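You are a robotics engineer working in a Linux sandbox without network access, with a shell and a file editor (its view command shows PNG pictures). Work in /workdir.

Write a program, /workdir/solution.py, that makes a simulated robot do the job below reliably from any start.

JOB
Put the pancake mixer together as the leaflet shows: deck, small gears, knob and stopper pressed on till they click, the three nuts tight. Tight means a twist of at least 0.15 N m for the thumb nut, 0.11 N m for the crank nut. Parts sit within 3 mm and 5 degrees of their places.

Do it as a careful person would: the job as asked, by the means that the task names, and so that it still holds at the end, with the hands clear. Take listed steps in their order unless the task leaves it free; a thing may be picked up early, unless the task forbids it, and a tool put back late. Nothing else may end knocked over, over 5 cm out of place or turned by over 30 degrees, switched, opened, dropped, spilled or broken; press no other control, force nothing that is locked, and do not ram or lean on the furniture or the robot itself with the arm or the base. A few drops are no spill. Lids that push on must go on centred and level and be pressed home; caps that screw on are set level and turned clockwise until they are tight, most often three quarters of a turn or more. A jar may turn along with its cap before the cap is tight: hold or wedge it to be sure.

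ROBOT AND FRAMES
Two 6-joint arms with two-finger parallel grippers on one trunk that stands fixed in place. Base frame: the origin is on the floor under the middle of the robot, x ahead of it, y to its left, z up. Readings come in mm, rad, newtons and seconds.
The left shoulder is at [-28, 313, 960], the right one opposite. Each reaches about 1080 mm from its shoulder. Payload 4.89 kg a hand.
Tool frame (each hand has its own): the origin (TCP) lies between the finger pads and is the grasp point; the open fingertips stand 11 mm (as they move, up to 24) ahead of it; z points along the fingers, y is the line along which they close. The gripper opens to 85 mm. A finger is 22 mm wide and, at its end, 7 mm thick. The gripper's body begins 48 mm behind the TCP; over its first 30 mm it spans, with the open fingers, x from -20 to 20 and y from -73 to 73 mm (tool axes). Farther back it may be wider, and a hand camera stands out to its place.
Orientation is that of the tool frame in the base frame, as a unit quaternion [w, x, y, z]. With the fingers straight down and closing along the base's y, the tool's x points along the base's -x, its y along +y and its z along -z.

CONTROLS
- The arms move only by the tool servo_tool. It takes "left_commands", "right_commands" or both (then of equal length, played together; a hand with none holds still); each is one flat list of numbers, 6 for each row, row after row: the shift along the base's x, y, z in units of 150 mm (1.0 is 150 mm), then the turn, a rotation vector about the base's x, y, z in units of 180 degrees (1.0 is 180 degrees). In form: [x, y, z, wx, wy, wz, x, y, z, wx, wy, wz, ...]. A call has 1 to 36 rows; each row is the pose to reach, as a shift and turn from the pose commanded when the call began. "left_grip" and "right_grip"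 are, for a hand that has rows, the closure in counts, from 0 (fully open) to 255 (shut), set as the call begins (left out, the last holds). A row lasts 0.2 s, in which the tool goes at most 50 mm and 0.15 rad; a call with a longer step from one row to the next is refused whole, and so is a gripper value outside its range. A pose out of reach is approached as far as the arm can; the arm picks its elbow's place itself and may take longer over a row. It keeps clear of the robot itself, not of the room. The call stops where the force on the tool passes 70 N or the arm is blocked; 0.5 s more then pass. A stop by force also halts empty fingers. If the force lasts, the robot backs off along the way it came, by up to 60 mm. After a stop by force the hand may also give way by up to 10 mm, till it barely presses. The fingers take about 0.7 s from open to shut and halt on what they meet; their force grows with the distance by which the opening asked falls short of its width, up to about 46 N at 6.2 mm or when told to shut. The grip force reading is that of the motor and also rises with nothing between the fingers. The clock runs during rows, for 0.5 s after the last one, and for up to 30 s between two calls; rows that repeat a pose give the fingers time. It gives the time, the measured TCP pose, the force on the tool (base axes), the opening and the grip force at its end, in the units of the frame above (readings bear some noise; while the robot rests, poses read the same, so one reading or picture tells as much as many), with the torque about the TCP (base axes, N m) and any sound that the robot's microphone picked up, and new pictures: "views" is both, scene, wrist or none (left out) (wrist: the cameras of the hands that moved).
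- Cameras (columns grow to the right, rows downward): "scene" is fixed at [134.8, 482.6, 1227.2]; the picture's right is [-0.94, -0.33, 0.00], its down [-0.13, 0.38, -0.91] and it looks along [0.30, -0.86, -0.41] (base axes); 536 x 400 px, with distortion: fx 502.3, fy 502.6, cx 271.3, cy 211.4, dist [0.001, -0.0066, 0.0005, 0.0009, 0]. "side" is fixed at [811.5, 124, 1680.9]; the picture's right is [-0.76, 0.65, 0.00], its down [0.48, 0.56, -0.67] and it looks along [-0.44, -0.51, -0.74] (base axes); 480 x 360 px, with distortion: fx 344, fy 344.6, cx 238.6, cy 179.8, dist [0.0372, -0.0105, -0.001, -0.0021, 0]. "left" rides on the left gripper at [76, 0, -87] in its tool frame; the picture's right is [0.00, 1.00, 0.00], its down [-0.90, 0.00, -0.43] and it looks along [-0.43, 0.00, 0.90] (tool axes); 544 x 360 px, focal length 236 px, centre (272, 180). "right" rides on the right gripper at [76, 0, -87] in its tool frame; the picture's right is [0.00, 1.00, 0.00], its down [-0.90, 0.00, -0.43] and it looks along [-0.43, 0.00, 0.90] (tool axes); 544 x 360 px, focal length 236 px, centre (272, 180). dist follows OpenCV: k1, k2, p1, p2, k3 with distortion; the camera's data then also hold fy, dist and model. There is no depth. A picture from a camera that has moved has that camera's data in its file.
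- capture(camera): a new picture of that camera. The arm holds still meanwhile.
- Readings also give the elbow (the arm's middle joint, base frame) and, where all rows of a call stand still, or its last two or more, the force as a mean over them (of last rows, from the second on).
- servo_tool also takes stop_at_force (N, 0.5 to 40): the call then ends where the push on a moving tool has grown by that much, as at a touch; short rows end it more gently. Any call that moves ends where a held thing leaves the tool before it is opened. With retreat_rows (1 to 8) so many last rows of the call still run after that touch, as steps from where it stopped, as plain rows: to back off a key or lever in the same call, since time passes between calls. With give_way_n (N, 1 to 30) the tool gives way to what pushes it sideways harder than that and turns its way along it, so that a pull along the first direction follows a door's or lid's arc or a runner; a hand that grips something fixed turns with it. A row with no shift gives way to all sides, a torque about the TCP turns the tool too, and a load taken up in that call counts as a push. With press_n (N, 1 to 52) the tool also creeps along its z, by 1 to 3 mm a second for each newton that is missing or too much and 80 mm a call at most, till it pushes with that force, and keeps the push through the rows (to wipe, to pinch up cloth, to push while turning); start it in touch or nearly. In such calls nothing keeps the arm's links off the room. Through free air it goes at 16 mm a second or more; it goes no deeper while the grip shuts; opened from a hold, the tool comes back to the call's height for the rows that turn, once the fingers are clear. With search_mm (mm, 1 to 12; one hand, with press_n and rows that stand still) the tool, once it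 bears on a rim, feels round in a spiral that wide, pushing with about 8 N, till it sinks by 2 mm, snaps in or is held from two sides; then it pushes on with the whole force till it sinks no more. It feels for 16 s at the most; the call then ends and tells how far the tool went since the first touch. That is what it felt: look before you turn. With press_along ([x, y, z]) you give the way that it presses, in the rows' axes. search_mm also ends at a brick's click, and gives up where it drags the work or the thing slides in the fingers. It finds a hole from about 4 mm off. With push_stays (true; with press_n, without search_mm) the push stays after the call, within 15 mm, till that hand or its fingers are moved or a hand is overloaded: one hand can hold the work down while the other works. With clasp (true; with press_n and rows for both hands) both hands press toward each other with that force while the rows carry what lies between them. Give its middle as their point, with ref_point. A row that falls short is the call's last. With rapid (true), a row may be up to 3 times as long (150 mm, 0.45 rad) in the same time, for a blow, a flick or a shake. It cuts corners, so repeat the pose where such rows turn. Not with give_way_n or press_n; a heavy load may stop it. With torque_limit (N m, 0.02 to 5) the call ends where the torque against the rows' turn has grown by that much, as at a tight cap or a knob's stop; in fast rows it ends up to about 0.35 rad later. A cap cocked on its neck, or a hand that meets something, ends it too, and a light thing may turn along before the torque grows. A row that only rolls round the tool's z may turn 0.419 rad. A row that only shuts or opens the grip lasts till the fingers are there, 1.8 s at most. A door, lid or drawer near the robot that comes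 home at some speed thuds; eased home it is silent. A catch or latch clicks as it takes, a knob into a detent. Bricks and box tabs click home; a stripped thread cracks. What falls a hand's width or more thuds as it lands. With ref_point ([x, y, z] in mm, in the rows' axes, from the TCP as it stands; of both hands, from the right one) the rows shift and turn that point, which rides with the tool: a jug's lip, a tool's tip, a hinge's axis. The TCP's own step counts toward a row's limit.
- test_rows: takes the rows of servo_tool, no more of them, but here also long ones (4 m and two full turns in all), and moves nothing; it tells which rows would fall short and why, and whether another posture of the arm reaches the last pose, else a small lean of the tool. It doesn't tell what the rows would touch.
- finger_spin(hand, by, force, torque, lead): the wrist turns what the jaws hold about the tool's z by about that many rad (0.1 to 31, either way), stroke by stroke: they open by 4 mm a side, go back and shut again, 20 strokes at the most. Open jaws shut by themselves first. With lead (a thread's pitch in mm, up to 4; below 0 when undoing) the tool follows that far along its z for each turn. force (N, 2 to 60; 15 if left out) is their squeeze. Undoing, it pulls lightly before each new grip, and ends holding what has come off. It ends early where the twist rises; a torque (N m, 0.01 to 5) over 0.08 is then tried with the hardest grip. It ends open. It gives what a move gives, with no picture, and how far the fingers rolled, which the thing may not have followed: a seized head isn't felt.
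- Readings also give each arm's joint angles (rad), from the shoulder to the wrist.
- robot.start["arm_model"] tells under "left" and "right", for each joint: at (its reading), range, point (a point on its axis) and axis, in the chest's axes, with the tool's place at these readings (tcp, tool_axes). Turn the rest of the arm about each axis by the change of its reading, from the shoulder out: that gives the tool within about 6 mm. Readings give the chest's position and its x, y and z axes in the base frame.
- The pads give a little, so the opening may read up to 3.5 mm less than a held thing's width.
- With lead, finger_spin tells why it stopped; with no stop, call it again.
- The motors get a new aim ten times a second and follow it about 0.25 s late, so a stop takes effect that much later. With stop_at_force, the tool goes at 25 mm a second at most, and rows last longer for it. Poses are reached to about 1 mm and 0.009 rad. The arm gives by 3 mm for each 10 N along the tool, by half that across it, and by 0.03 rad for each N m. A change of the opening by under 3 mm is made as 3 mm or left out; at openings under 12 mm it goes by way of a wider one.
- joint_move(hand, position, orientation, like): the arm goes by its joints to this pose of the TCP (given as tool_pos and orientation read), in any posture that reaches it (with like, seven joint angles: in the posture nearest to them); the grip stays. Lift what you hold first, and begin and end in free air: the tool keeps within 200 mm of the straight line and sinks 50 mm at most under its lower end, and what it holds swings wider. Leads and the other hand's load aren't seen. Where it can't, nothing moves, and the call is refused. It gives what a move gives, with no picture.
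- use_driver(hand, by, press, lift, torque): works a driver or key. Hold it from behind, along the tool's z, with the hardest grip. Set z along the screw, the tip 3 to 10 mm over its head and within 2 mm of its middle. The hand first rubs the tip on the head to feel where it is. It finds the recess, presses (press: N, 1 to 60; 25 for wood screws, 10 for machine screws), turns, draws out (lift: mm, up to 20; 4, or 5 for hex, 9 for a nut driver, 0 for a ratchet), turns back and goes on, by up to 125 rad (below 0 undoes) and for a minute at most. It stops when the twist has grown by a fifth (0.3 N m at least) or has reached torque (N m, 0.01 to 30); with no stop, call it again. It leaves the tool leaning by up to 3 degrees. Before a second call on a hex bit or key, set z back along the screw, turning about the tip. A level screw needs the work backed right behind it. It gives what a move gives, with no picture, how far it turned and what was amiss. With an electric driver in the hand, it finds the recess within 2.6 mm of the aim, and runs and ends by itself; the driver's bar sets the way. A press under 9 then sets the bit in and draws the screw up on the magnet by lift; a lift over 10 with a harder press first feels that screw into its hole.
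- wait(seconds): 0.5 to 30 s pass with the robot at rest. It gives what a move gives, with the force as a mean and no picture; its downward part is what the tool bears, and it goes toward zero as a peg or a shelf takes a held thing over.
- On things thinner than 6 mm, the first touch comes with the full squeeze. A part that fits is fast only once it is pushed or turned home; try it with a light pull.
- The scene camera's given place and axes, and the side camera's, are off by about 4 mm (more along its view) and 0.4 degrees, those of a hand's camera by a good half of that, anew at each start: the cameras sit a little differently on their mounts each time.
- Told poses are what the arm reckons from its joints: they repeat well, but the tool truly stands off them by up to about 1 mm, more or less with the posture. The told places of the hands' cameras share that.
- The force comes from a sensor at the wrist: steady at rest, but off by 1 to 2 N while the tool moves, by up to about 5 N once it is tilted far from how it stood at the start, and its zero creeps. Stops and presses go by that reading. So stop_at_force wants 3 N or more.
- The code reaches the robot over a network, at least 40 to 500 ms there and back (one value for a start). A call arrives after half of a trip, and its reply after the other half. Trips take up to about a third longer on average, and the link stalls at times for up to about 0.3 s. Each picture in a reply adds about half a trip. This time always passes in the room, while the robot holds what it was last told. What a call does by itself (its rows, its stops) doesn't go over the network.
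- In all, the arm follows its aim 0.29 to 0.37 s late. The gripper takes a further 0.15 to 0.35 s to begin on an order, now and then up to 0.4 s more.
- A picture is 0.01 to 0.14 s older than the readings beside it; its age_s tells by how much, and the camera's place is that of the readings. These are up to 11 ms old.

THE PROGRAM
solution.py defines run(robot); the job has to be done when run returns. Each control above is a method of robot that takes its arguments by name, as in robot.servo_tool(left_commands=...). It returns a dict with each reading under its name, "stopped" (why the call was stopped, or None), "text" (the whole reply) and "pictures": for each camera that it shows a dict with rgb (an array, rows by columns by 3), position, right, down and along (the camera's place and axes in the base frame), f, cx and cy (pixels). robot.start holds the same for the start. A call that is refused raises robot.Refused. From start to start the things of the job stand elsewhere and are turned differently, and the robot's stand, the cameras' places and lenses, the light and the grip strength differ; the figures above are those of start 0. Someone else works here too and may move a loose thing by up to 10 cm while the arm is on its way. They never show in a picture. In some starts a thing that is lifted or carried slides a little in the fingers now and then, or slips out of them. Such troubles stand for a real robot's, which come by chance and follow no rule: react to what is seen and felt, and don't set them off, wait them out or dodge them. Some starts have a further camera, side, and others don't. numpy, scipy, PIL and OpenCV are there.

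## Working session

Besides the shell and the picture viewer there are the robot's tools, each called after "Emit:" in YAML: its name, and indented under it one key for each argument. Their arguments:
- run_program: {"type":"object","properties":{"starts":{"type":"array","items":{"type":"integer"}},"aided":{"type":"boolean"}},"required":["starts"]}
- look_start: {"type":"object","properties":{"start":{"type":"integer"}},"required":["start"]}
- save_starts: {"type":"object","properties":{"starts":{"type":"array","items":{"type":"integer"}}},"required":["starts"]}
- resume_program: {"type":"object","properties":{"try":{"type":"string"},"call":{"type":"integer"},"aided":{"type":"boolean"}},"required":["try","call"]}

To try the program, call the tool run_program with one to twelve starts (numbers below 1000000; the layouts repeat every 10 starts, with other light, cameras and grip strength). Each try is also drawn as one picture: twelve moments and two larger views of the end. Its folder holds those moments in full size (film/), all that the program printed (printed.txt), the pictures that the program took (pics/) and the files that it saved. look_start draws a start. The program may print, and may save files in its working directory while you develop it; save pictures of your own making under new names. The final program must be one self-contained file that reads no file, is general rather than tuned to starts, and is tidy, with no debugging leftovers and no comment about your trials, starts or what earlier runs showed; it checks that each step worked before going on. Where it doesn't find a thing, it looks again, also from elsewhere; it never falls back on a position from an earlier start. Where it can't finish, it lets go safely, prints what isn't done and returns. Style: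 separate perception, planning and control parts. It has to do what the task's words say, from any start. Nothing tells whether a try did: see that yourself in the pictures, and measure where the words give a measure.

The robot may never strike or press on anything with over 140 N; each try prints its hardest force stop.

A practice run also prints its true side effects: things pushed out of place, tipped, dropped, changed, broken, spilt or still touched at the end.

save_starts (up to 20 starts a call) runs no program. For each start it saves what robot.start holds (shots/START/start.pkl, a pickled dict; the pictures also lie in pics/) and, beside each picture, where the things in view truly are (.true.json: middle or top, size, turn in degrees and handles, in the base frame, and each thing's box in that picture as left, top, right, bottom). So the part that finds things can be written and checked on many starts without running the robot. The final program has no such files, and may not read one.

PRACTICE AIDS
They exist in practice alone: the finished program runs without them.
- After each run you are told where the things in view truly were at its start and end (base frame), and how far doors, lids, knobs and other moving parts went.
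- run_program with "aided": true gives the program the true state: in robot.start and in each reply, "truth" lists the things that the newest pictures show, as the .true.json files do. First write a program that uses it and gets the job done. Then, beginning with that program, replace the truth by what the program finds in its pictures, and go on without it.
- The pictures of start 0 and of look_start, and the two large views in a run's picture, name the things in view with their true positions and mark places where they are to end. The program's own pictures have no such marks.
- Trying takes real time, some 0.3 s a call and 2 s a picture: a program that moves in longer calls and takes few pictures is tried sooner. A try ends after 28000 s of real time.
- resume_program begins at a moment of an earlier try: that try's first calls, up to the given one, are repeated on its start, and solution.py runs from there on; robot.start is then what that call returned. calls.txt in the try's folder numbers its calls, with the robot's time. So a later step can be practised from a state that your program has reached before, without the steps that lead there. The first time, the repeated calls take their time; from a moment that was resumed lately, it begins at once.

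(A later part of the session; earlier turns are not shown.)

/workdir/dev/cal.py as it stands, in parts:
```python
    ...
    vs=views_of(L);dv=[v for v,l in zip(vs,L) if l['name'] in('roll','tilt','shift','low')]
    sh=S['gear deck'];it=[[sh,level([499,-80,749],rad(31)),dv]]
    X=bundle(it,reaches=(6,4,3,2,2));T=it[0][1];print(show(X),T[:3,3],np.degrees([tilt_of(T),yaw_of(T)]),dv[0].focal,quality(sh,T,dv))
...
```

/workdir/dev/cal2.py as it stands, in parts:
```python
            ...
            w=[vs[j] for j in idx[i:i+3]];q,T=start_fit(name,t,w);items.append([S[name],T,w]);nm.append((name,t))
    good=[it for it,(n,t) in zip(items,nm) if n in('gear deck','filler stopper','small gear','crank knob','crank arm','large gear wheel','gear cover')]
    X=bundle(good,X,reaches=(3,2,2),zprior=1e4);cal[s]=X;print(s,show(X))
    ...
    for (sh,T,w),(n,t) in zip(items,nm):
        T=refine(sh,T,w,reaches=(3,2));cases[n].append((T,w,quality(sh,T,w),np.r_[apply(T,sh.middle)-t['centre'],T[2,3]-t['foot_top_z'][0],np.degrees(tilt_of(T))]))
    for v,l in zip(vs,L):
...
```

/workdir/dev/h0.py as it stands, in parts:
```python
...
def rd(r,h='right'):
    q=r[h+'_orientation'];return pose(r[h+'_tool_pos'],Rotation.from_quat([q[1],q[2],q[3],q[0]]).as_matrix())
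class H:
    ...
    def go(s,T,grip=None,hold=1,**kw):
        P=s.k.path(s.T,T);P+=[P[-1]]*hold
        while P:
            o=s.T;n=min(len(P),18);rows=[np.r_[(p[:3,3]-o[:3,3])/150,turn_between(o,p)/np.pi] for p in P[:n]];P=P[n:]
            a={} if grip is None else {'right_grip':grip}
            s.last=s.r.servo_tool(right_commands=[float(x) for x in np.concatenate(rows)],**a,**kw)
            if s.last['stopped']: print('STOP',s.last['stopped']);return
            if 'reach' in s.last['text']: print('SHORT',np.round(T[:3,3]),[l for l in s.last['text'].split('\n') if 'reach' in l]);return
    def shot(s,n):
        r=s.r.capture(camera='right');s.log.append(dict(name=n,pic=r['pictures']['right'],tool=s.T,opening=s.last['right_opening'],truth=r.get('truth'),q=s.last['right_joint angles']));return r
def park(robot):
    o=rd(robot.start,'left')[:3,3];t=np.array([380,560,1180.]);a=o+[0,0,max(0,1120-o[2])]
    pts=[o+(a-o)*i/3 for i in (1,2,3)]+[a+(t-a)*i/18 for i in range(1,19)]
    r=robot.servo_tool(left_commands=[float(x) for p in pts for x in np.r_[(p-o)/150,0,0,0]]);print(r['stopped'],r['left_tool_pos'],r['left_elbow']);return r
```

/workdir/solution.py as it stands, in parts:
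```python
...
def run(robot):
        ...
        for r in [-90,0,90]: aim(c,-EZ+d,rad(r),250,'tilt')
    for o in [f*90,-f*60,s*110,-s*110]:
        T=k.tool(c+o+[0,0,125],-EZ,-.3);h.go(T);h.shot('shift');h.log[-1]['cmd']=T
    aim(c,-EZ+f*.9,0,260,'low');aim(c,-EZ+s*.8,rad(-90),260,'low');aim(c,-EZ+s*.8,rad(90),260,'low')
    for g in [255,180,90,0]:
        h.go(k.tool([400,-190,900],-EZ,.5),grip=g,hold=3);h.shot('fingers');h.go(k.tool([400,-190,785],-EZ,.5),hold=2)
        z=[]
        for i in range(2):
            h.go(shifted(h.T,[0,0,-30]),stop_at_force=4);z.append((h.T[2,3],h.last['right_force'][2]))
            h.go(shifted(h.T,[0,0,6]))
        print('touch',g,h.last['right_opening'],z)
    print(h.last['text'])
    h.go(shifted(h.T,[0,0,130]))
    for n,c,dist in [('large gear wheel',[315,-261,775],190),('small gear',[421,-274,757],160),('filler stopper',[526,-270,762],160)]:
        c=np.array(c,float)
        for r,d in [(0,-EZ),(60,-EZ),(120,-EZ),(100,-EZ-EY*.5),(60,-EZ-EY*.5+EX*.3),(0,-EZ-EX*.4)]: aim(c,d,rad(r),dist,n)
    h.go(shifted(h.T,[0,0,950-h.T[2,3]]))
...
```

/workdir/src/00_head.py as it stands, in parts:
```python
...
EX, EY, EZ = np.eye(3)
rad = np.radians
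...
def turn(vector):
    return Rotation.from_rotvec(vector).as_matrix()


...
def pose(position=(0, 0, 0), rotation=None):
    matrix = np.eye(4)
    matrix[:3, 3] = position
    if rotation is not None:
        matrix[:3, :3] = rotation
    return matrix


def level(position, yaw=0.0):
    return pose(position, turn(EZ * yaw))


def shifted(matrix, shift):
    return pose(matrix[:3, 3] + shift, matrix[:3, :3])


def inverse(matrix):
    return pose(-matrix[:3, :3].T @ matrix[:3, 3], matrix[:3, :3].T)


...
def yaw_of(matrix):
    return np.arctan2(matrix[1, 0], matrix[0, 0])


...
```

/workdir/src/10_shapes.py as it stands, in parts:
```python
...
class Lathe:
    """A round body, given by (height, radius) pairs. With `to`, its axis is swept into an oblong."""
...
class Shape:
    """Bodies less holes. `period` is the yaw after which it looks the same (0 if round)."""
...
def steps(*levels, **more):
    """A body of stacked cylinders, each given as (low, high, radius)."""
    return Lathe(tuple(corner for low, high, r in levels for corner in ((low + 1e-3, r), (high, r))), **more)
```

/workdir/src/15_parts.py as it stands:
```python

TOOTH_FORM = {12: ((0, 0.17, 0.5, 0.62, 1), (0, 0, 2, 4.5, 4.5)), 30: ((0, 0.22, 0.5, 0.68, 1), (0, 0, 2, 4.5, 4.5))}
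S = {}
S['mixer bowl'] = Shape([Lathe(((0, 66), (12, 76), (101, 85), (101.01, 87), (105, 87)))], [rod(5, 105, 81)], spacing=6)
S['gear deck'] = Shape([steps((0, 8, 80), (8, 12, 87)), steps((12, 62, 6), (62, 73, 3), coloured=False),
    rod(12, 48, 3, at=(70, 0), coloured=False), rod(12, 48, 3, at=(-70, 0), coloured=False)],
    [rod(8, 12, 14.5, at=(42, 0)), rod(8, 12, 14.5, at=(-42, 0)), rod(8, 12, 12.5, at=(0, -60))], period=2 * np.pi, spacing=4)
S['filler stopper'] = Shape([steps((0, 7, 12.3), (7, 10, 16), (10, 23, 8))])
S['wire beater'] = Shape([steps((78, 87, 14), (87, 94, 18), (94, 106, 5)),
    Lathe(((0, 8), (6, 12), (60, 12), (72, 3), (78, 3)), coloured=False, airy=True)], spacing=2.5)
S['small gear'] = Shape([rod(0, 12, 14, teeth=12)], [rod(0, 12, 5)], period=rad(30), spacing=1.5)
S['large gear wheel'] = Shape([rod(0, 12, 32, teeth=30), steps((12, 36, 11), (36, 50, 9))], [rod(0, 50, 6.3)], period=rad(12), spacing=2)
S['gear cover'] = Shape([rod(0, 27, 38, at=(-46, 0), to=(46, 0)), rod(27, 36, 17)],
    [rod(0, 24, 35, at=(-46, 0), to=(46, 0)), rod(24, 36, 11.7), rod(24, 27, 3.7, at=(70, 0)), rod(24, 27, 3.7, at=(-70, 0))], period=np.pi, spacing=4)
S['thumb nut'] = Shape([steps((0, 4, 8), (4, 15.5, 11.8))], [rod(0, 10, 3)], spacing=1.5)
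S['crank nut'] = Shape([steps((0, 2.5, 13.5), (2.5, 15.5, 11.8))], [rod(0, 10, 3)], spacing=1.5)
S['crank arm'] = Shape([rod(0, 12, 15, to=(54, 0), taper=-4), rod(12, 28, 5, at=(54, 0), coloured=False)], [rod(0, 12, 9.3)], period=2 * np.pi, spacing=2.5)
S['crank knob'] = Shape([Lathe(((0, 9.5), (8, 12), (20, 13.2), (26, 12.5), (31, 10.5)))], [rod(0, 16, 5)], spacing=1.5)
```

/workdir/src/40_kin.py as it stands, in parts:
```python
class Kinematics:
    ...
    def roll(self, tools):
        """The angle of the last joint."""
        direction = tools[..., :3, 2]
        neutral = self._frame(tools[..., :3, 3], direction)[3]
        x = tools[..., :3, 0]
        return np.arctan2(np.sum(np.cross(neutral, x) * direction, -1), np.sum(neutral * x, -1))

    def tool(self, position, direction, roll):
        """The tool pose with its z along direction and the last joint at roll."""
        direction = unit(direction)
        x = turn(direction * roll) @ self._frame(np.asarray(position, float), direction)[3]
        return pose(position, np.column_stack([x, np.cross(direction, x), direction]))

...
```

View /workdir/tmp/a.png

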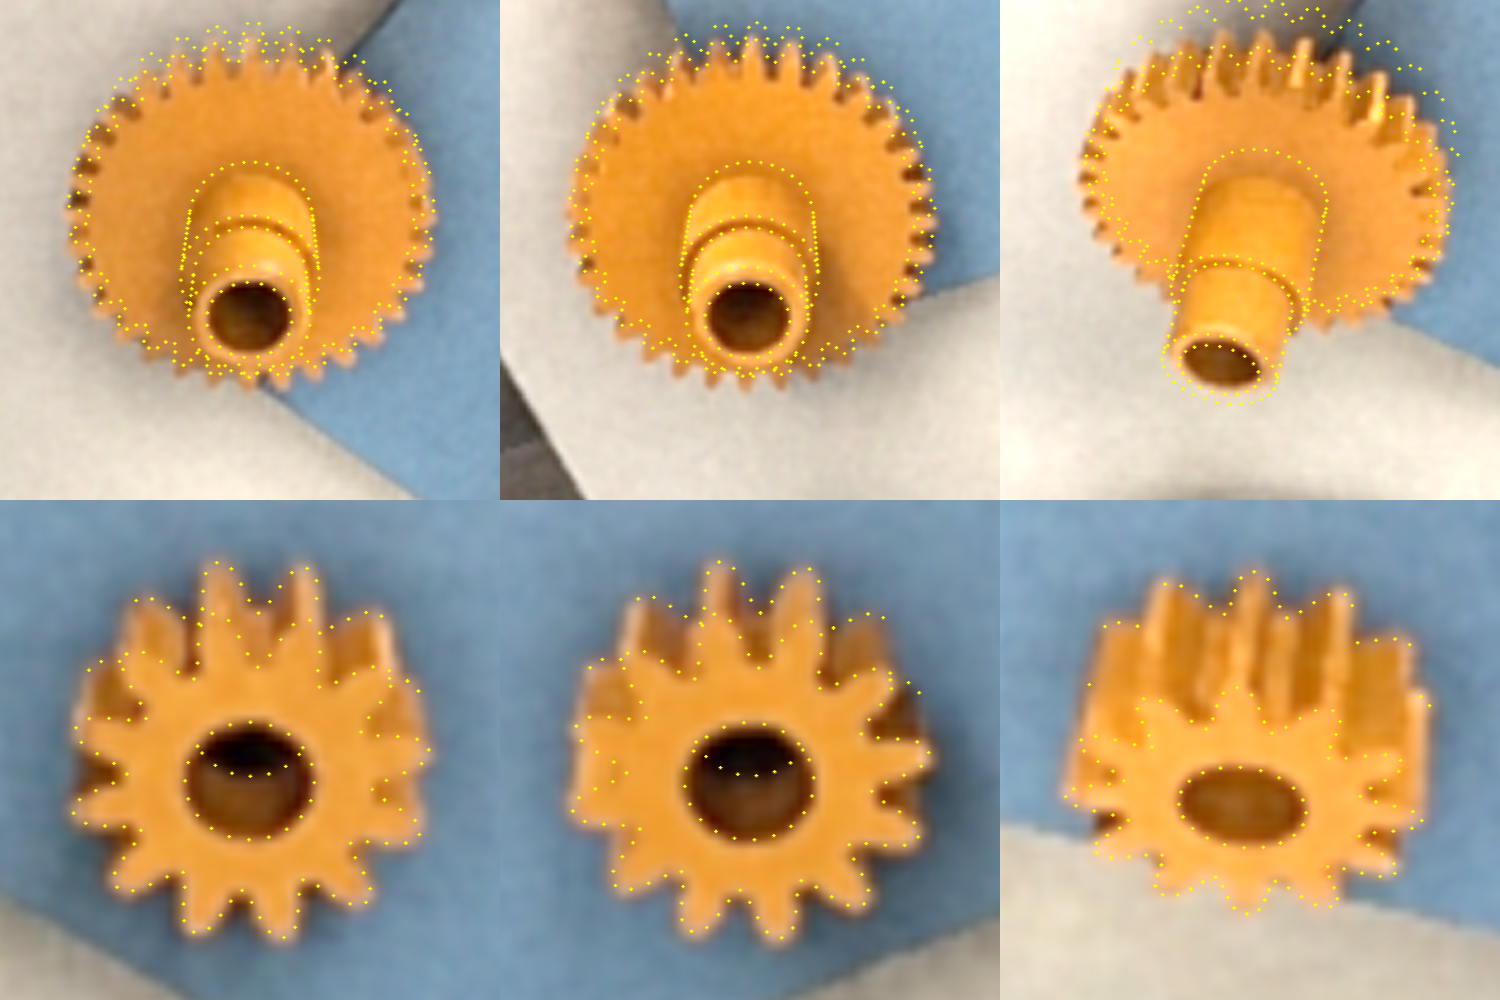

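```bash
cd /workdir && python3 - <<'E'
s=open('src/15_parts.py').read()
s=s.replace("TOOTH_FORM = {12: ((0, 0.17, 0.5, 0.62, 1), (0, 0, 2, 4.5, 4.5)), 30: ((0, 0.22, 0.5, 0.68, 1), (0, 0, 2, 4.5, 4.5))}","TOOTH_FORM = {12: ((0, 0.2, 0.8, 1), (0, 0, 4.5, 4.5)), 30: ((0, 0.2, 0.8, 1), (0, 0, 4.5, 4.5))}")
s=s.replace("Shape([rod(0, 12, 32, teeth=30), steps((12, 36, 11), (36, 50, 9))]","Shape([rod(0, 7, 14), rod(7, 19, 32, teeth=30), steps((19, 37, 11), (37, 50, 9))]")
s=s.replace("""Shape([rod(0, 27, 38, at=(-46, 0), to=(46, 0)), rod(27, 36, 17)],
    [rod(0, 24, 35, at=(-46, 0), to=(46, 0)), rod(24, 36, 11.7), rod(24, 27, 3.7, at=(70, 0)), rod(24, 27, 3.7, at=(-70, 0))]""","""Shape([rod(0, 24, 38, at=(-46, 0), to=(46, 0)), rod(24, 36, 17)],
    [rod(0, 21, 35, at=(-46, 0), to=(46, 0)), rod(21, 36, 11.5), rod(21, 24, 3.6, at=(70, 0)), rod(21, 24, 3.6, at=(-70, 0))]""")
s=s.replace("14.5, at=(42","14.6, at=(42").replace("14.5, at=(-42","14.6, at=(-42").replace("12.5, at=(0, -60)","12.6, at=(0, -60)")
s=s.replace("Shape([Lathe(((0, 66), (12, 76), (101, 85), (101.01, 87), (105, 87)))], [rod(5, 105, 81)], spacing=6)","Shape([Lathe(((0, 72), (101, 85), (101.01, 87), (105, 87)))], [Lathe(((4, 70), (105, 81)))], spacing=6)")
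s=s.replace("rod(0, 12, 15, to=(54, 0), taper=-4), rod(12, 28, 5, at=(54, 0), coloured=False)], [rod(0, 12, 9.3)]","rod(0, 10, 15, to=(55, 0), taper=-4.5), rod(10, 28, 5, at=(55, 0), coloured=False)], [rod(0, 10, 9.3)]")
s=s.replace("((0, 9.5), (8, 12), (20, 13.2), (26, 12.5), (31, 10.5))","((0, 9.7), (8, 12.2), (20, 13.4), (26, 12.8), (31, 11))")
open('src/15_parts.py','w').write(s)
E
cd dev; python3 cal2.py bowl large cover arm knob
```

```text
0 [ 0.31 -0.59 -0.28  0.02  0.32  0.24]
1 [-0.79  0.    0.    0.12 -0.35 -0.31]
2 [-0.05  0.29  0.14  0.05  0.02  0.16]
3 [-0.91  0.29  0.14  0.36  0.8  -0.03]
4 [ 0.5  -0.51 -0.24  0.05 -0.16 -0.3 ]
5 [ 0.74 -0.63 -0.3   0.12 -0.13  0.12]
6 [-1.2  -0.86 -0.41 -0.03 -0.13 -0.03]
7 [ 0.24  1.    0.48  0.02  0.07 -0.22]
8 [ 1.25 -0.55 -0.26 -0.36  0.1  -0.26]
9 [ 1.02 -1.08 -0.51 -0.06 -0.1   0.18]
mixer bowl 10 q [0.54 0.41 0.49 0.25 0.5  0.46 0.47 0.49 0.49 0.36] err [ 0.4 -0.3  0.1 -0.4  0.3] [0.6 0.5 2.3 2.3 1. ]
    [0.0, 'rim', 101.0, 87.0] dr 0.02 dz -0.10 n 177
    [0.0, 'rim', 105.0, 87.0] dr 0.03 dz -0.21 n 961
    [0.0, 'side', 101.0, 105.0] dr -0.05  n 12
    [1.0, 'rim', 4.0, 70.0] dr 0.24 dz 0.25 n 440
    [1.0, 'rim', 105.0, 81.0] dr 0.17 dz 0.06 n 780
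large gear wheel 7 q [0.7  0.7  0.33 0.68 0.74 0.68 0.66] err [ 0.3 -0.4  0.1  0.1  0.2] [0.3 0.7 1.9 1.9 0.3]
    [1.0, 'rim', 7.0, 32.0] dr -0.02 dz 0.62 n 530
    [1.0, 'rim', 19.0, 32.0] dr 0.18 dz 0.03 n 2389
    [2.0, 'rim', 19.0, 11.0] dr -0.02 dz 0.17 n 232
    [2.0, 'rim', 37.0, 9.0] dr 0.02 dz 0.16 n 201
    [2.0, 'rim', 37.0, 11.0] dr -0.03 dz 0.09 n 277
    [2.0, 'rim', 50.0, 9.0] dr -0.15 dz -0.48 n 101
    [2.0, 'side', 19.0, 37.0] dr -0.03  n 174
    [2.0, 'side', 37.0, 50.0] dr -0.04  n 118
    [3.0, 'rim', 50.0, 6.3] dr -0.09 dz -0.59 n 176
gear cover 9 q [0.79 0.75 0.76 0.75 0.8  0.79 0.75 0.78 0.7 ] err [ 0.3 -0.1 -0.4 -0.4  0.2] [0.6 0.8 2.5 2.5 0.1]
    [0.0, 'rim', 0.0, 38.0] dr -0.08 dz -1.12 n 561
    [0.0, 'rim', 24.0, 38.0] dr -0.04 dz 0.01 n 1845
    [0.0, 'side', 0.0, 24.0] dr -0.01  n 181
    [1.0, 'rim', 36.0, 17.0] dr 0.06 dz -0.31 n 562
    [1.0, 'side', 24.0, 36.0] dr -0.03  n 122
    [2.0, 'rim', 0.0, 35.0] dr 0.25 dz 0.13 n 7
    [2.0, 'rim', 21.0, 35.0] dr 0.05 dz 0.89 n 267
    [3.0, 'rim', 36.0, 11.5] dr 0.01 dz -0.06 n 432
    (4, 'at', 70, 0, 'out') 0.01
    [4.0, 'rim', 24.0, 3.6] dr -0.02 dz 0.26 n 170
    (5, 'at', -70, 0, 'out') 0.07
    [5.0, 'rim', 24.0, 3.6] dr -0.00 dz 0.20 n 156
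crank arm 7 q [0.68 0.67 0.65 0.73 0.69 0.65 0.73] err [ 0.3 -0.3  0.7  0.8  0.9] [0.8 0.7 2.  2.  0.3]
    [0.0, 'rim', 0.0, 15.0] dr 0.03 dz -0.25 n 483
    [0.0, 'rim', 10.0, 15.0] dr -0.00 dz 0.20 n 1137
    [0.0, 'side', 0.0, 10.0] dr 0.01  n 111
    (1, 'at', 55, 0, 'out') -0.10
    [1.0, 'rim', 28.0, 5.0] dr -0.13 dz -0.46 n 68
    [1.0, 'side', 10.0, 28.0] dr -0.09  n 128
    [2.0, 'rim', 0.0, 9.3] dr 0.02 dz -0.05 n 138
    [2.0, 'rim', 10.0, 9.3] dr 0.08 dz 0.55 n 326
crank knob 7 q [0.78 0.77 0.79 0.81 0.83 0.78 0.68] err [ 0.3 -0.3 -2.6 -3.1  0.8] [0.7 0.7 2.6 2.6 0.3]
    [0.0, 'rim', 0.0, 9.7] dr -0.02 dz 0.33 n 137
    [0.0, 'rim', 31.0, 11.0] dr 0.06 dz -0.35 n 721
    [0.0, 'side', 0.0, 8.0] dr -0.09  n 97
    [0.0, 'side', 8.0, 20.0] dr 0.07  n 259
    [0.0, 'side', 20.0, 26.0] dr 0.29  n 65
    [0.0, 'side', 26.0, 31.0] dr -0.06  n 105
```

View /workdir/tmp/a.png

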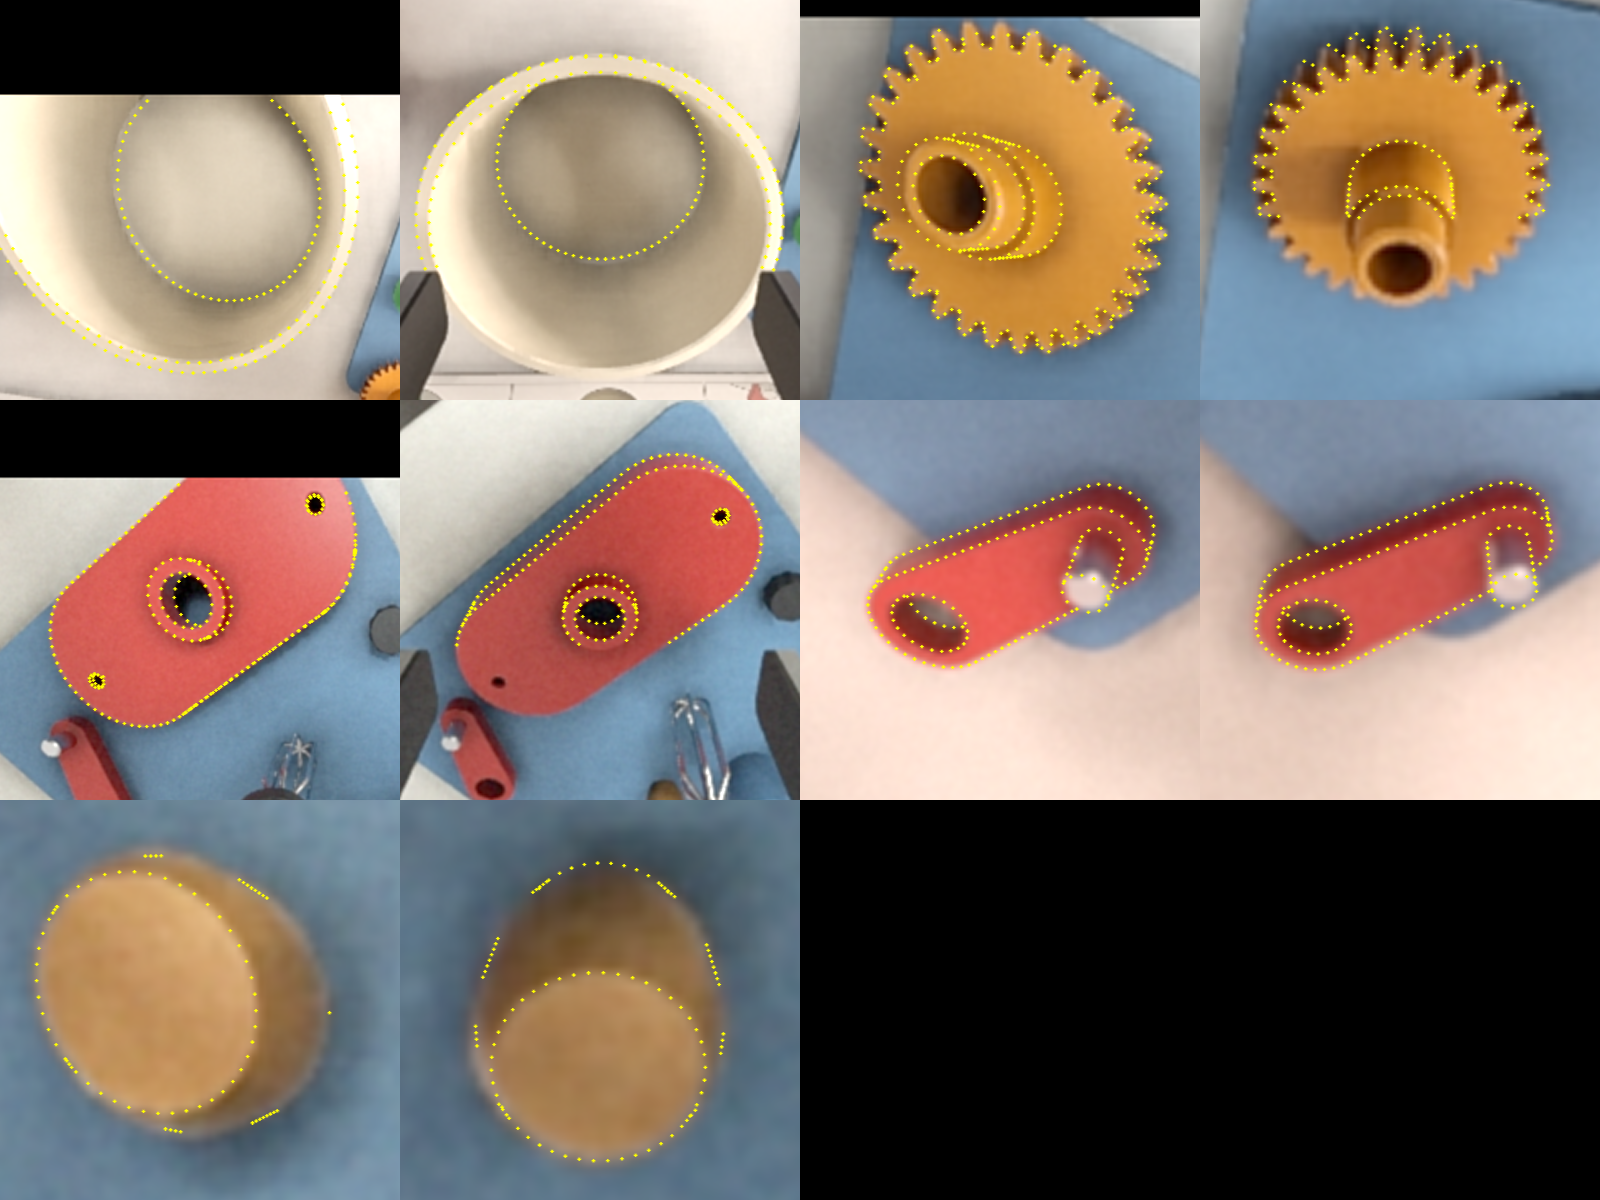

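```bash
cd /workdir
cat > dev/e6.py <<'E'
def brief(tag,r):
    T=rd(r);ex=[l for l in r['text'].split('\n') if not l.startswith(('left_','right_','chest','time_s','right joints'))]
    print(tag,np.round(T[:3,3],1),'open',r['right_opening'],'F',r['right_force'],'tq',r['right_torque'],'|',' / '.join(ex)[:420])
def tip(w): return 24-57.15+np.sqrt(57.15**2-(w/2-5.8)**2)
def cnt(w): return int(np.interp(w,[0,8.4,18.4,24.8,32.4,45.2,54.8,72.4,85.2],[255,230,200,180,160,120,90,40,0]))
def run(robot):
    h=H(robot);h.last=park(robot);k=h.k
    things={}
    def note(r):
        for t in r.get('truth') or []: things[(t['name'],tuple(t['centre']))]=t
    note(robot.start)
    h.go(shifted(h.T,[0,0,1050-h.T[2,3]]))
    for p in ([450,-200,1050],[450,-750,1050]):
        h.go(k.tool(p,-EZ,0));note(h.shot('survey'))
    get=lambda n:[t for t in things.values() if t['name']==n]
    def call(tag,n=1,rows=None,**kw):
        h.last=robot.servo_tool(right_commands=rows or [0.0]*6*n,**kw);brief(tag,h.last);return h.last
    def vert(p,yaw):
        c=[pose(p,turn(EZ*(yaw+a))@np.diag([-1,1,-1.])) for a in (0,np.pi)];return min(c,key=lambda T:abs(k.roll(T)))
    def show(n):
        r=h.shot(n);print('  truth',[(t['name'],t['centre'],t['yaw'],t['tilt']) for t in r['truth'] if np.hypot(*(np.array(t['centre'])[:2]-B[:2]))<90])
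    def pick(P,tipz,w,yaw=None):
        p=P[:3,3]+[0,0,tipz+tip(w)];G=k.tool(p,-EZ,0) if yaw is None else vert(p,yaw)
        h.go(shifted(h.T,[0,0,1030-h.T[2,3]]),hold=0);h.go(shifted(G,[0,0,1030-G[2,3]]),grip=cnt(w+16),hold=0);h.go(shifted(G,[0,0,25]));h.go(G,stop_at_force=8);call('grip',right_grip=255)
        held=inverse(h.T)@P;h.go(shifted(h.T,[0,0,1030-h.T[2,3]]),hold=0);return held
    def put(held,Q,depth,force,w,free=True,release=True):
        c=[Q@level([0,0,0],a)@inverse(held) for a in (np.arange(0,6.28,.1) if free is True else free)];G=min(c,key=lambda T:abs(k.roll(T)))
        h.go(shifted(G,[0,0,1030-G[2,3]]),hold=0);h.go(shifted(G,[0,0,depth+5]));print('  want',np.round(G[:3,3],1))
        h.go(shifted(G,[0,0,-3]),stop_at_force=4);brief(' touch',h.last)
        if h.T[2,3]>G[2,3]+4 and depth>6: call(' search',3,press_n=10,search_mm=4)
        if release:
            for f in force: call(' press%d'%f,6,press_n=f)
            call(' open',right_grip=cnt(w+12));h.go(shifted(h.T,[0,0,70]));show('after')
    P=lambda t:level([*t['centre'][:2],749 if t['foot_top_z'][0]>745 else 740],rad(t['yaw']))
    b=get('mixer bowl')[0];B=np.array([*b['centre'][:2],837.]);d=get('gear deck')[0]
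    held=pick(P(d),28,12);D=level(B,rad(d['yaw']));print('DECK');put(held,D,8,[10,25,50],12,free=[0])
    r=h.shot('x');D=level(B,rad([t for t in r['truth'] if t['name']=='gear deck'][0]['yaw']));yaw=yaw_of(D)
    at=lambda x,y,z,a=0:D@level([x,y,z],a)
    for t in get('filler stopper'):
        if t['tilt']==0: print('STOPPER');held=pick(P(t),12,16,0);put(held,level(at(0,-60,5)[:3,3],yaw-yaw_of(h.T)+yaw_of(P(t))),7,[10,25,50],16,free=[0,np.pi])
    def aligned(held,Q,a):
        T=Q@inverse(held);return Q@level([0,0,0],yaw+a-yaw_of(T))
    for t,x in zip(get('wire beater'),(42,-42)):
        print('BEATER');held=pick(P(t),88.5,36);put(held,aligned(held,at(x,0,-75),0),87,[8],36,free=[0,np.pi])
    for t,x in zip(get('small gear'),(42,-42)):
        print('GEAR',t['tilt']);held=pick(P(t),2,24);put(held,aligned(held,at(x,0,19),0),12,[10,25,50],24,free=[0,np.pi])
    t=get('large gear wheel')[0];print('LARGE');held=pick(P(t),25,22);put(held,aligned(held,at(0,0,12),0),61,[8],22,free=[0,np.pi])
    t=get('gear cover')[0];print('COVER');held=pick(P(t),26,34,rad(t['yaw']));put(held,at(0,0,12),61,[8],34,free=[0,np.pi])
    def screw(tag):
        call(' press',5,press_n=6)
        for i in range(3):
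            h.last=robot.finger_spin(hand='right',by=25,force=15,torque=0.2,lead=1.0);brief(' spin',h.last);show('nut')
            if 'twist' in h.last['text']: break
        h.go(shifted(h.T,[0,0,70]));show('after')
    for t,x in zip(get('thumb nut'),(70,-70)):
        print('NUT');held=pick(P(t),5,24);put(held,aligned(held,at(x,0,36),0),12,[],24,free=[0,np.pi],release=False);screw('n')
    t=get('crank arm')[0];print('CRANK');C=P(t)@level([-25,0,0]);held=pick(C,1.5,28,rad(t['yaw']));put(held,at(0,0,49,np.pi/2),24,[8],28,free=[0])
    for t in get('crank nut'):
        if t['tilt']==0: print('CNUT');held=pick(P(t),5,24);put(held,at(0,0,62),6,[],24,release=False);screw('c')
    for t in get('crank knob'):
        if t['tilt']==0: print('KNOB');held=pick(P(t),12,26);put(held,aligned(held,at(0,55,59),np.pi/2+np.pi/2),18,[10,25,50],26,free=[0,np.pi])
    print(list(h.last.keys()))
    pickle.dump(dict(log=h.log),open('log.pkl','wb'))
E
cat src/00_head.py src/40_kin.py dev/h0.py dev/e6.py > solution.py
```

```text
(no output)
```

Emit:
run_program:
  starts: [8]
  aided: true

```text
start 8: the program ran to its end; ended at 712 s after 197 calls; force stops 0; side effects: mixer wheel on the floor; picture: runs/009_start8/film.png
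truly, at the start (base frame, mm): mixer bowl middle [484.0, -484.0, 792.0], turned 97.0 degrees; wire beater middle [599.0, -692.0, 802.0], turned -97.0 degrees; wire beater middle [489.0, -844.0, 802.0], turned -86.0 degrees; large gear wheel middle [424.0, -290.0, 774.0], turned 160.0 degrees; gear cover middle [425.0, -733.0, 767.0], turned -97.0 degrees; crank arm middle [511.0, -913.0, 763.0], turned 167.0 degrees; gear deck middle [532.0, -111.0, 785.0], turned -159.0 degrees; small gear middle [496.0, -280.0, 755.0], turned 100.0 degrees; small gear middle [335.0, -142.0, 746.0], turned 38.0 degrees; thumb nut middle [512.0, -771.0, 757.0], turned 26.0 degrees; thumb nut middle [594.0, -895.0, 757.0], turned -169.0 degrees; crank nut middle [366.0, -891.0, 757.0], turned -163.0 degrees; crank knob middle [544.0, -822.0, 764.0], turned 25.0 degrees; filler stopper middle [593.0, -342.0, 756.0], turned -177.0 degrees; plastic board middle [483.0, -191.0, 744.0], turned -93.0 degrees; plastic board middle [498.0, -781.0, 762.0], turned -97.0 degrees
truly, at the end (base frame, mm): mixer bowl middle [503.0, -455.0, 792.0], turned 47.0 degrees; wire beater middle [466.0, -434.0, 815.0], turned -68.0 degrees; wire beater middle [539.0, -475.0, 815.0], turned -39.0 degrees; large gear wheel middle [-33.0, -924.0, 21.0], turned 17.0 degrees; gear cover middle [500.0, -450.0, 879.0], turned -3.0 degrees; crank arm middle [316.0, -656.0, 753.0], turned -4.0 degrees; gear deck middle [503.0, -455.0, 874.0], turned 150.0 degrees; small gear middle [466.0, -481.0, 856.0], turned 114.0 degrees; small gear middle [503.0, -437.0, 856.0], turned -78.0 degrees; thumb nut middle [380.0, -499.0, 748.0], turned -99.0 degrees; thumb nut middle [686.0, -311.0, 752.0], turned -157.0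 degrees; crank nut middle [647.0, -433.0, 752.0], turned -122.0 degrees; crank knob middle [505.0, -536.0, 866.0], turned 96.0 degrees; filler stopper middle [593.0, -342.0, 756.0], turned -176.0 degrees; plastic board middle [498.0, -781.0, 762.0], turned -97.0 degrees; leaflet middle [800.0, -448.0, 873.0], turned -86.0 degrees
, -79.0, 180)]
 spin [ 481.6 -478.4  930.5] open 0.0 F [0.4, 0.1, 0.3] tq [0.03, 0.05, 0.01] | head pan, tilt: [-0.599, 0.913] / fingers rolled: 0.0 / strokes: 0 / stopped: the jaws are shut, and hold nothing
  truth [('mixer bowl', [503.0, -454.0, 792.0], 46.0, 0), ('wire beater', [467.0, -433.0, 815.0], -68.0, 0), ('wire beater', [540.0, -475.0, 815.0], -40.0, 0), ('gear cover', [501.0, -450.0, 879.0], -3.0, 9), ('gear deck', [503.0, -454.0, 874.0], 150.0, 0), ('small gear', [466.0, -480.0, 856.0], 113.0, 0), ('small gear', [504.0, -436.0, 856.0], -79.0, 180)]
  truth [('mixer bowl', [503.0, -454.0, 792.0], 46.0, 0), ('wire beater', [467.0, -433.0, 815.0], -68.0, 0), ('wire beater', [540.0, -475.0, 815.0], -40.0, 0), ('gear cover', [501.0, -450.0, 879.0], -3.0, 9), ('gear deck', [503.0, -454.0, 874.0], 150.0, 0), ('small gear', [466.0, -480.0, 856.0], 113.0, 0), ('small gear', [504.0, -436.0, 856.0], -79.0, 180)]
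KNOB
grip [ 543.6 -822.5  784.9] open 26.0 F [0.1, 0.2, 1.0] tq [0.0, -0.01, 0.01] | head pan, tilt: [-0.599, 0.913]
  want [ 504.1 -535.9  931.9]
 touch [ 504.5 -536.   928.4] open 26.0 F [0.4, 0.4, 0.5] tq [-0.04, 0.04, 0.03] | head pan, tilt: [-0.599, 0.913]
 press10 [ 503.8 -535.7  908.9] open 26.0 F [0.3, 0.6, 0.4] tq [-0.05, 0.02, 0.02] | head pan, tilt: [-0.599, 0.913]
 press25 [ 504.1 -536.2  884.7] open 26.0 F [-3.4, 0.6, 20.6] tq [0.04, 0.14, 0.09] | head pan, tilt: [-0.599, 0.913]
 press50 [ 505.2 -536.4  873.8] open 25.7 F [-5.9, 2.0, 48.4] tq [0.46, 0.46, 0.1] | head pan, tilt: [-0.599, 0.913]
 open [ 505.8 -536.7  874. ] open 38.1 F [0.3, 0.5, 0.4] tq [-0.03, 0.05, 0.03] | head pan, tilt: [-0.599, 0.913]
  truth [('mixer bowl', [503.0, -455.0, 792.0], 47.0, 0), ('wire beater', [466.0, -434.0, 815.0], -68.0, 0), ('wire beater', [539.0, -475.0, 815.0], -39.0, 0), ('gear cover', [500.0, -450.0, 879.0], -3.0, 9), ('gear deck', [503.0, -455.0, 874.0], 150.0, 0), ('small gear', [466.0, -481.0, 856.0], 114.0, 0), ('small gear', [503.0, -437.0, 856.0], -78.0, 180), ('crank knob', [505.0, -536.0, 866.0], 96.0, 0)]
['stopped', 'text', 'time_s', 'left_tool_pos', 'left_orientation', 'left_force', 'left_torque', 'left_opening', 'left_grasp_force', 'left_joint angles', 'left_elbow', 'right_tool_pos', 'right_orientation', 'right_force', 'right_torque', 'right_opening', 'right_grasp_force', 'right_joint angles', 'right_elbow', "right joints allow a turn about the tool's z of", 'chest position', 'chest axes', 'head pan, tilt', 'truth', 'pictures']
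```

```bash
cd /workdir; sed -e 's/head pan, tilt: \[[^]]*\]//' -e 's/the commanded pose now.*//' runs/009_start8/printed.txt | cut -c1-330 | head -90
```

```text
None [379.3, 559.7, 1179.7] [-48.0, 296.2, 1351.9]
grip [ 532.3 -110.9  801.5] open 12.1 F [-0.1, 0.4, 1.5] tq [-0.1, 0.11, 0.01] | 
DECK
  want [ 484.3 -483.9  889.5]
STOP stopped in row 2 (right hand): the force on the tool changed by as much as was asked; 
 touch [ 483.5 -484.1  891.7] open 12.1 F [0.3, 1.0, 0.9] tq [-0.1, 0.05, 0.02] |  / stopped in row 2 (right hand): the force on the tool changed by as much as was asked; 
 press10 [ 483.9 -484.3  891.6] open 12.1 F [-1.0, 0.9, 7.4] tq [-0.06, 0.07, 0.02] | 
 press25 [ 483.5 -484.5  890.3] open 12.1 F [-4.6, 2.0, 23.4] tq [0.01, 0.34, -0.02] |  / heard: snap
 press50 [ 484.6 -484.1  880.6] open 12.1 F [-4.4, 4.6, 35.8] tq [0.12, 0.18, 0.0] | 
 open [ 484.6 -484.1  880.6] open 23.9 F [0.2, 0.2, -0.2] tq [-0.03, 0.01, 0.02] | 
  truth [('mixer bowl', [484.0, -484.0, 792.0], 97.0, 0), ('gear deck', [484.0, -484.0, 874.0], -159.0, 0)]
BEATER
grip [ 599.4 -692.1  860.2] open 35.3 F [-0.1, 0.3, 0.2] tq [-0.05, -0.03, 0.03] | 
  want [ 445.1 -498.8  873.2]
STOP stopped in row 3 (right hand): the force on the tool changed by as much as was asked; 
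 touch [ 445.3 -499.   880.2] open 35.3 F [-1.1, 0.1, -0.2] tq [-0.01, 0.09, 0.02] |  / stopped in row 3 (right hand): the force on the tool changed by as much as was asked; 
 search [ 444.5 -499.   873.8] open 35.3 F [0.5, -0.1, 0.9] tq [-0.07, 0.03, 0.04] | the right tool went since the first touch: [-0.8, 0.2, -6.7] /  / stopped in row 3 (right hand): it sank and bears again, or is held from two sides; the commanded pose is now the measured one
 press8 [ 444.5 -499.   873.7] open 35.3 F [-1.3, 1.3, 8.2] tq [-0.1, 0.08, 0.02] | 
 open [ 444.5 -499.   873.8] open 48.0 F [0.1, 0.4, -0.1] tq [-0.04, 0.01, 0.02] | 
  truth [('mixer bowl', [484.0, -484.0, 792.0], 97.0, 0), ('wire beater', [445.0, -498.0, 815.0], -36.0, 0), ('gear deck', [484.0, -484.0, 874.0], -159.0, 0)]
BEATER
grip [ 489.2 -844.9  861.3] open 35.6 F [0.8, 0.2, -0.2] tq [0.01, 0.1, 0.03] | 
  want [ 524.1 -468.9  874.3]
STOP stopped in row 3 (right hand): the force on the tool changed by as much as was asked; 
 touch [ 524.4 -469.   880.8] open 35.6 F [0.3, 0.3, -0.2] tq [-0.03, 0.06, 0.01] |  / stopped in row 3 (right hand): the force on the tool changed by as much as was asked; 
 search [ 533.  -473.6  875.7] open 35.6 F [-6.9, 4.8, 10.6] tq [0.26, 0.44, -0.07] | the right tool went since the first touch: [8.9, -4.8, 1.5] / 
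 press8 [ 533.  -473.8  875.7] open 35.6 F [-6.1, 4.5, 7.6] tq [0.24, 0.43, -0.08] | 
 open [ 532.9 -474.   875.3] open 48.0 F [0.1, 0.5, -0.4] tq [-0.06, 0.0, 0.01] | 
  truth [('mixer bowl', [490.0, -476.0, 792.0], 80.0, 0), ('wire beater', [448.0, -478.0, 815.0], -52.0, 0), ('wire beater', [532.0, -473.0, 815.0], -7.0, 0), ('gear deck', [490.0, -476.0, 874.0], -177.0, 0)]
GEAR 0
grip [ 495.9 -280.2  774.8] open 22.9 F [0.5, 0.8, 0.1] tq [-0.1, 0.06, 0.01] | 
  want [ 444.8 -499.3  881.8]
STOP stopped in row 1 (right hand): the force on the tool changed by as much as was asked; 
 touch [ 444.6 -498.9  892.1] open 22.9 F [0.3, 0.2, 0.0] tq [-0.01, -0.01, 0.03] |  / stopped in row 1 (right hand): the force on the tool changed by as much as was asked; 
 search [ 445.8 -503.4  885.8] open 22.9 F [0.0, -0.7, 0.2] tq [-0.01, 0.0, 0.03] | the right tool went since the first touch: [1.3, -4.2, -6.3] /  / stopped in row 3 (right hand): it sank and bears again, or is held from two sides; the commanded pose is now the measured one
 press10 [ 446.1 -503.5  885.7] open 22.9 F [-2.0, 0.6, 10.4] tq [0.27, 0.06, 0.08] | 
 press25 [ 446.1 -503.7  885.5] open 22.3 F [-4.5, 1.9, 23.7] tq [0.5, 0.12, 0.13] | 
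 press50 [ 446.3 -504.1  885.1] open 22.3 F [-10.2, 1.3, 49.5] tq [1.12, 0.19, 0.22] | 
 open [ 447.  -505.2  885.9] open 35.6 F [0.1, -2.0, 1.2] tq [0.01, 0.03, 0.04] | 
  truth [('mixer bowl', [488.0, -475.0, 792.0], 78.0, 0), ('wire beater', [446.0, -476.0, 815.0], -52.0, 0), ('wire beater', [530.0, -475.0, 815.0], -9.0, 0), ('gear deck', [488.0, -475.0, 874.0], -179.0, 0), ('small gear', [443.0, -507.0, 856.0], 127.0, 0)]
GEAR 180
grip [ 334.8 -141.3  765.5] open 22.3 F [0.6, -0.3, -0.4] tq [0.05, 0.05, 0.0] | 
  want [ 523.1 -468.2  881.5]
STOP stopped in row 1 (right hand): the force on the tool changed by as much as was asked; 
 touch [ 523.2 -467.7  893.6] open 22.3 F [0.3, 0.7, 0.1] tq [-0.05, -0.01, 0.01] |  / stopped in row 1 (right hand): the force on the tool changed by as much as was asked; 
 search [ 515.5 -459.   886. ] open 22.3 F [0.1, 0.3, 1.5] tq [-0.02, 0.02, 0.0] | the right tool went since the first touch: [-7.7, 8.8, -7.6] /  / stopped in row 3 (right hand): it sank and bears again, or is held from two sides; the commanded pose is now the measured one
 press10 [ 515.4 -458.9  885.9] open 22.3 F [-2.8, 1.6, 9.7] tq [-0.18, -0.06, -0.03] | 
 press25 [ 515.4 -458.7  885.6] open 22.3 F [-5.8, 2.7, 24.2] tq [-0.36, -0.11, -0.07] | 
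 press50 [ 515.7 -458.6  885.4] open 22.3 F [-12.4, 7.2, 48.7] tq [-0.71, -0.46, -0.12] | 
 open [ 515.3 -457.8  885.8] open 36.3 F [-0.3, 2.1, 1.7] tq [-0.04, -0.02, 0.06] | 
  truth [('mixer bowl', [494.0, -474.0, 792.0], 72.0, 0), ('wire beater', [452.0, -470.0, 815.0], -58.0, 0), ('wire beater', [536.0, -478.0, 815.0], -9.0, 0), ('gear deck', [494.0, -474.0, 874.0], 175.0, 0), ('small gear', [449.0, -500.0, 856.0], 120.0, 0), ('small gear', [515.0, -455.0, 856.0], 32.0, 180)]
LARGE
grip [ 424.1 -290.   797.5] open 21.7 F [0.0, 0.5, 0.1] tq [-0.03, 0.0, 0.03] | 
  want [ 484.1 -484.   897.5]
STOP stopped in row 1 (right hand): the force on the tool changed by as much as was asked; 
 touch [ 484.7 -483.7  959.4] open 21.7 F [0.8, 0.0, 1.0] tq [0.03, 0.01, 0.02] |  / stopped in row 1 (right hand): the force on the tool changed by as much as was asked; 
 search [ 484.1 -483.7  958.8] open 21.7 F [0.6, -2.9, 7.6] tq [-0.08, 0.0, 0.01] | the right tool went since the first touch: [-0.6, 0.2, -0.5] / 
 press8 [ 483.8 -482.7  959. ] open 21.7 F [-0.2, -2.3, 7.6] tq [-0.07, 0.02, 0.02] | 
 open [ 483.8 -482.6  959. ] open 33.5 F [0.1, 0.2, 0.2] tq [-0.03, -0.02, 0.04] |  / heard: thud
  truth [('mixer bowl', [494.0, -474.0, 792.0], 72.0, 0), ('wire beater', [452.0, -470.0, 815.0], -49.0, 0), ('wire beater', [536.0, -478.0, 815.0], -9.0, 0), ('gear deck', [494.0, -474.0, 874.0], 175.0, 0), ('small gear', [449.0, -502.0, 856.0], 116.0, 0), ('small gear', [515.0, -455.0, 856.0], 32.0, 180)]
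COVER
grip [ 424.9 -732.8  798.1] open 34.1 F [0.2, 0.0, 0.5] tq [-0.02, -0.04, 0.01] | 
  want [ 483.9 -484.2  898.1]
STOP stopped in row 1 (right hand): the force on the tool changed by as much as was asked; 
 touch [ 483.9 -484.1  938.1] open 34.1 F [0.5, 0.0, 1.1] tq [0.04, 0.02, 0.03] |  / stopped in row 1 (right hand): the force on the tool changed by as much as was asked; 
 search [ 484.6 -480.3  935.1] open 34.1 F [4.8, -0.1, 6.8] tq [0.11, -0.03, -0.01] | the right tool went since the first touch: [0.5, 3.9, -2.9] / 
 press8 [ 484.6 -480.2  935. ] open 34.1 F [4.6, 0.3, 7.0] tq [0.08, -0.06, -0.02] | 
 open [ 484.9 -480.2  934.9] open 45.9 F [0.3, -0.1, 0.0] tq [0.04, 0.02, 0.01] | 
  truth [('mixer bowl', [493.0, -474.0, 792.0], 73.0, 0), ('wire beater', [451.0, -470.0, 815.0], -47.0, 0), ('wire beater', [535.0, -476.0, 815.0], -8.0, 0), ('gear cover', [485.0, -479.0, 904.0], 22.0, 1), ('gear deck', [493.0, -474.0, 874.0], 176.0, 0), ('small gear', [449.0, -502.0, 856.0], 117.0, 0), ('small gear', [513.0, 
NUT
grip [ 512.4 -770.7  778.1] open 23.6 F [0.2, -0.2, 0.0] tq [0.05, -0.01, 0.03] | 
  want [ 418.5 -508.6  902.1]
STOP stopped in row 1 (right hand): the force on the tool changed by as much as was asked; 
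 touch [ 419.2 -509.1  908.7] open 23.6 F [0.7, 0.1, 0.6] tq [-0.03, 0.01, 0.02] |  / stopped in row 1 (right hand): the force on the tool changed by as much as was asked; 
 search [ 419.4 -508.7  905.3] open 23.6 F [-1.6, 1.8, 8.6] tq [0.16, 0.05, 0.04] | the right tool went since the first touch: [0.7, 0.2, -3.4] / 
 press [ 420.  -509.2  905.2] open 23.6 F [-1.2, 0.7, 6.1] tq [0.05, 0.05, 0.03] | 
 spin [ 416.4 -502.1  908.4] open 0.0 F [0.6, 0.2, 0.0] tq [0.0, 0.07, 0.01] |  / heard: thud / fingers rolled: 3.665 / strokes: 2 / stopped: the grip shut on nothing
  truth [('mixer bowl', [492.0, -472.0, 792.0], 68.0, 0), ('wire beater', [451.0, -465.0, 815.0], -49.0, 0), ('wire beater', [533.0, -478.0, 815.0], -12.0, 0), ('gear cover', [486.0, -469.0, 881.0], 20.0, 10), ('gear deck', [492.0, -472.0, 874.0], 171.0, 0), ('small gear', [453.0, -494.0, 856.0], 142.0, 0), ('small gear', [513.0
 spin [ 416.4 -502.1  908.4] open 0.0 F [0.3, 0.4, 0.0] tq [-0.03, 0.04, 0.02] |  / fingers rolled: 0.0 / strokes: 0 / stopped: the jaws are shut, and hold nothing
  truth [('mixer bowl', [492.0, -472.0, 792.0], 68.0, 0), ('wire beater', [451.0, -465.0, 815.0], -49.0, 0), ('wire beater', [533.0, -478.0, 815.0], -12.0, 0), ('gear cover', [486.0, -469.0, 881.0], 20.0, 10), ('gear deck', [492.0, -472.0, 874.0], 171.0, 0), ('small gear', [453.0, -494.0, 856.0], 142.0, 0), ('small gear', [513.0
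 spin [ 416.4 -502.1  908.4] open 0.0 F [0.5, 0.2, 0.1] tq [0.0, 0.07, 0.02] |  / fingers rolled: 0.0 / strokes: 0 / stopped: the jaws are shut, and hold nothing
  truth [('mixer bowl', [492.0, -472.0, 792.0], 68.0, 0), ('wire beater', [451.0, -465.0, 815.0], -49.0, 0), ('wire beater', [533.0, -478.0, 815.0], -12.0, 0), ('gear cover', [486.0, -469.0, 881.0], 20.0, 10), ('gear deck', [492.0, -472.0, 874.0], 171.0, 0), ('small gear', [453.0, -494.0, 856.0], 142.0, 0), ('small gear', [513.0
  truth [('mixer bowl', [492.0, -472.0, 792.0], 68.0, 0), ('wire beater', [451.0, -465.0, 815.0], -49.0, 0), ('wire beater', [533.0, -478.0, 815.0], -12.0, 0), ('gear cover', [486.0, -469.0, 880.0], 21.0, 3), ('gear deck', [492.0, -472.0, 874.0], 171.0, 0), ('small gear', [453.0, -494.0, 856.0], 142.0, 0), ('small gear', [513.0,
NUT
grip [ 594.4 -895.4  778.2] open 23.9 F [0.6, 0.3, -0.1] tq [-0.02, 0.07, 0.02] | 
  want [ 549.8 -458.6  902.2]
STOP stopped in row 1 (right hand): the force on the tool changed by as much as was asked; 
 touch [ 550.8 -458.8  911.5] open 23.9 F [0.8, 0.5, 0.6] tq [-0.02, 0.03, 0.02] |  / stopped in row 1 (right hand): the force on the tool changed by as much as was asked; 
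 search [ 546.3 -460.8  910.4] open 23.9 F [3.6, -3.6, 7.7] tq [-0.21, 0.0, 0.04] | the right tool went since the first touch: [-4.6, -1.9, -0.3] / 
 press [ 546.2 -460.5  910.4] open 23.9 F [2.9, -1.8, 5.5] tq [-0.09, 0.0, 0.03] | 
```

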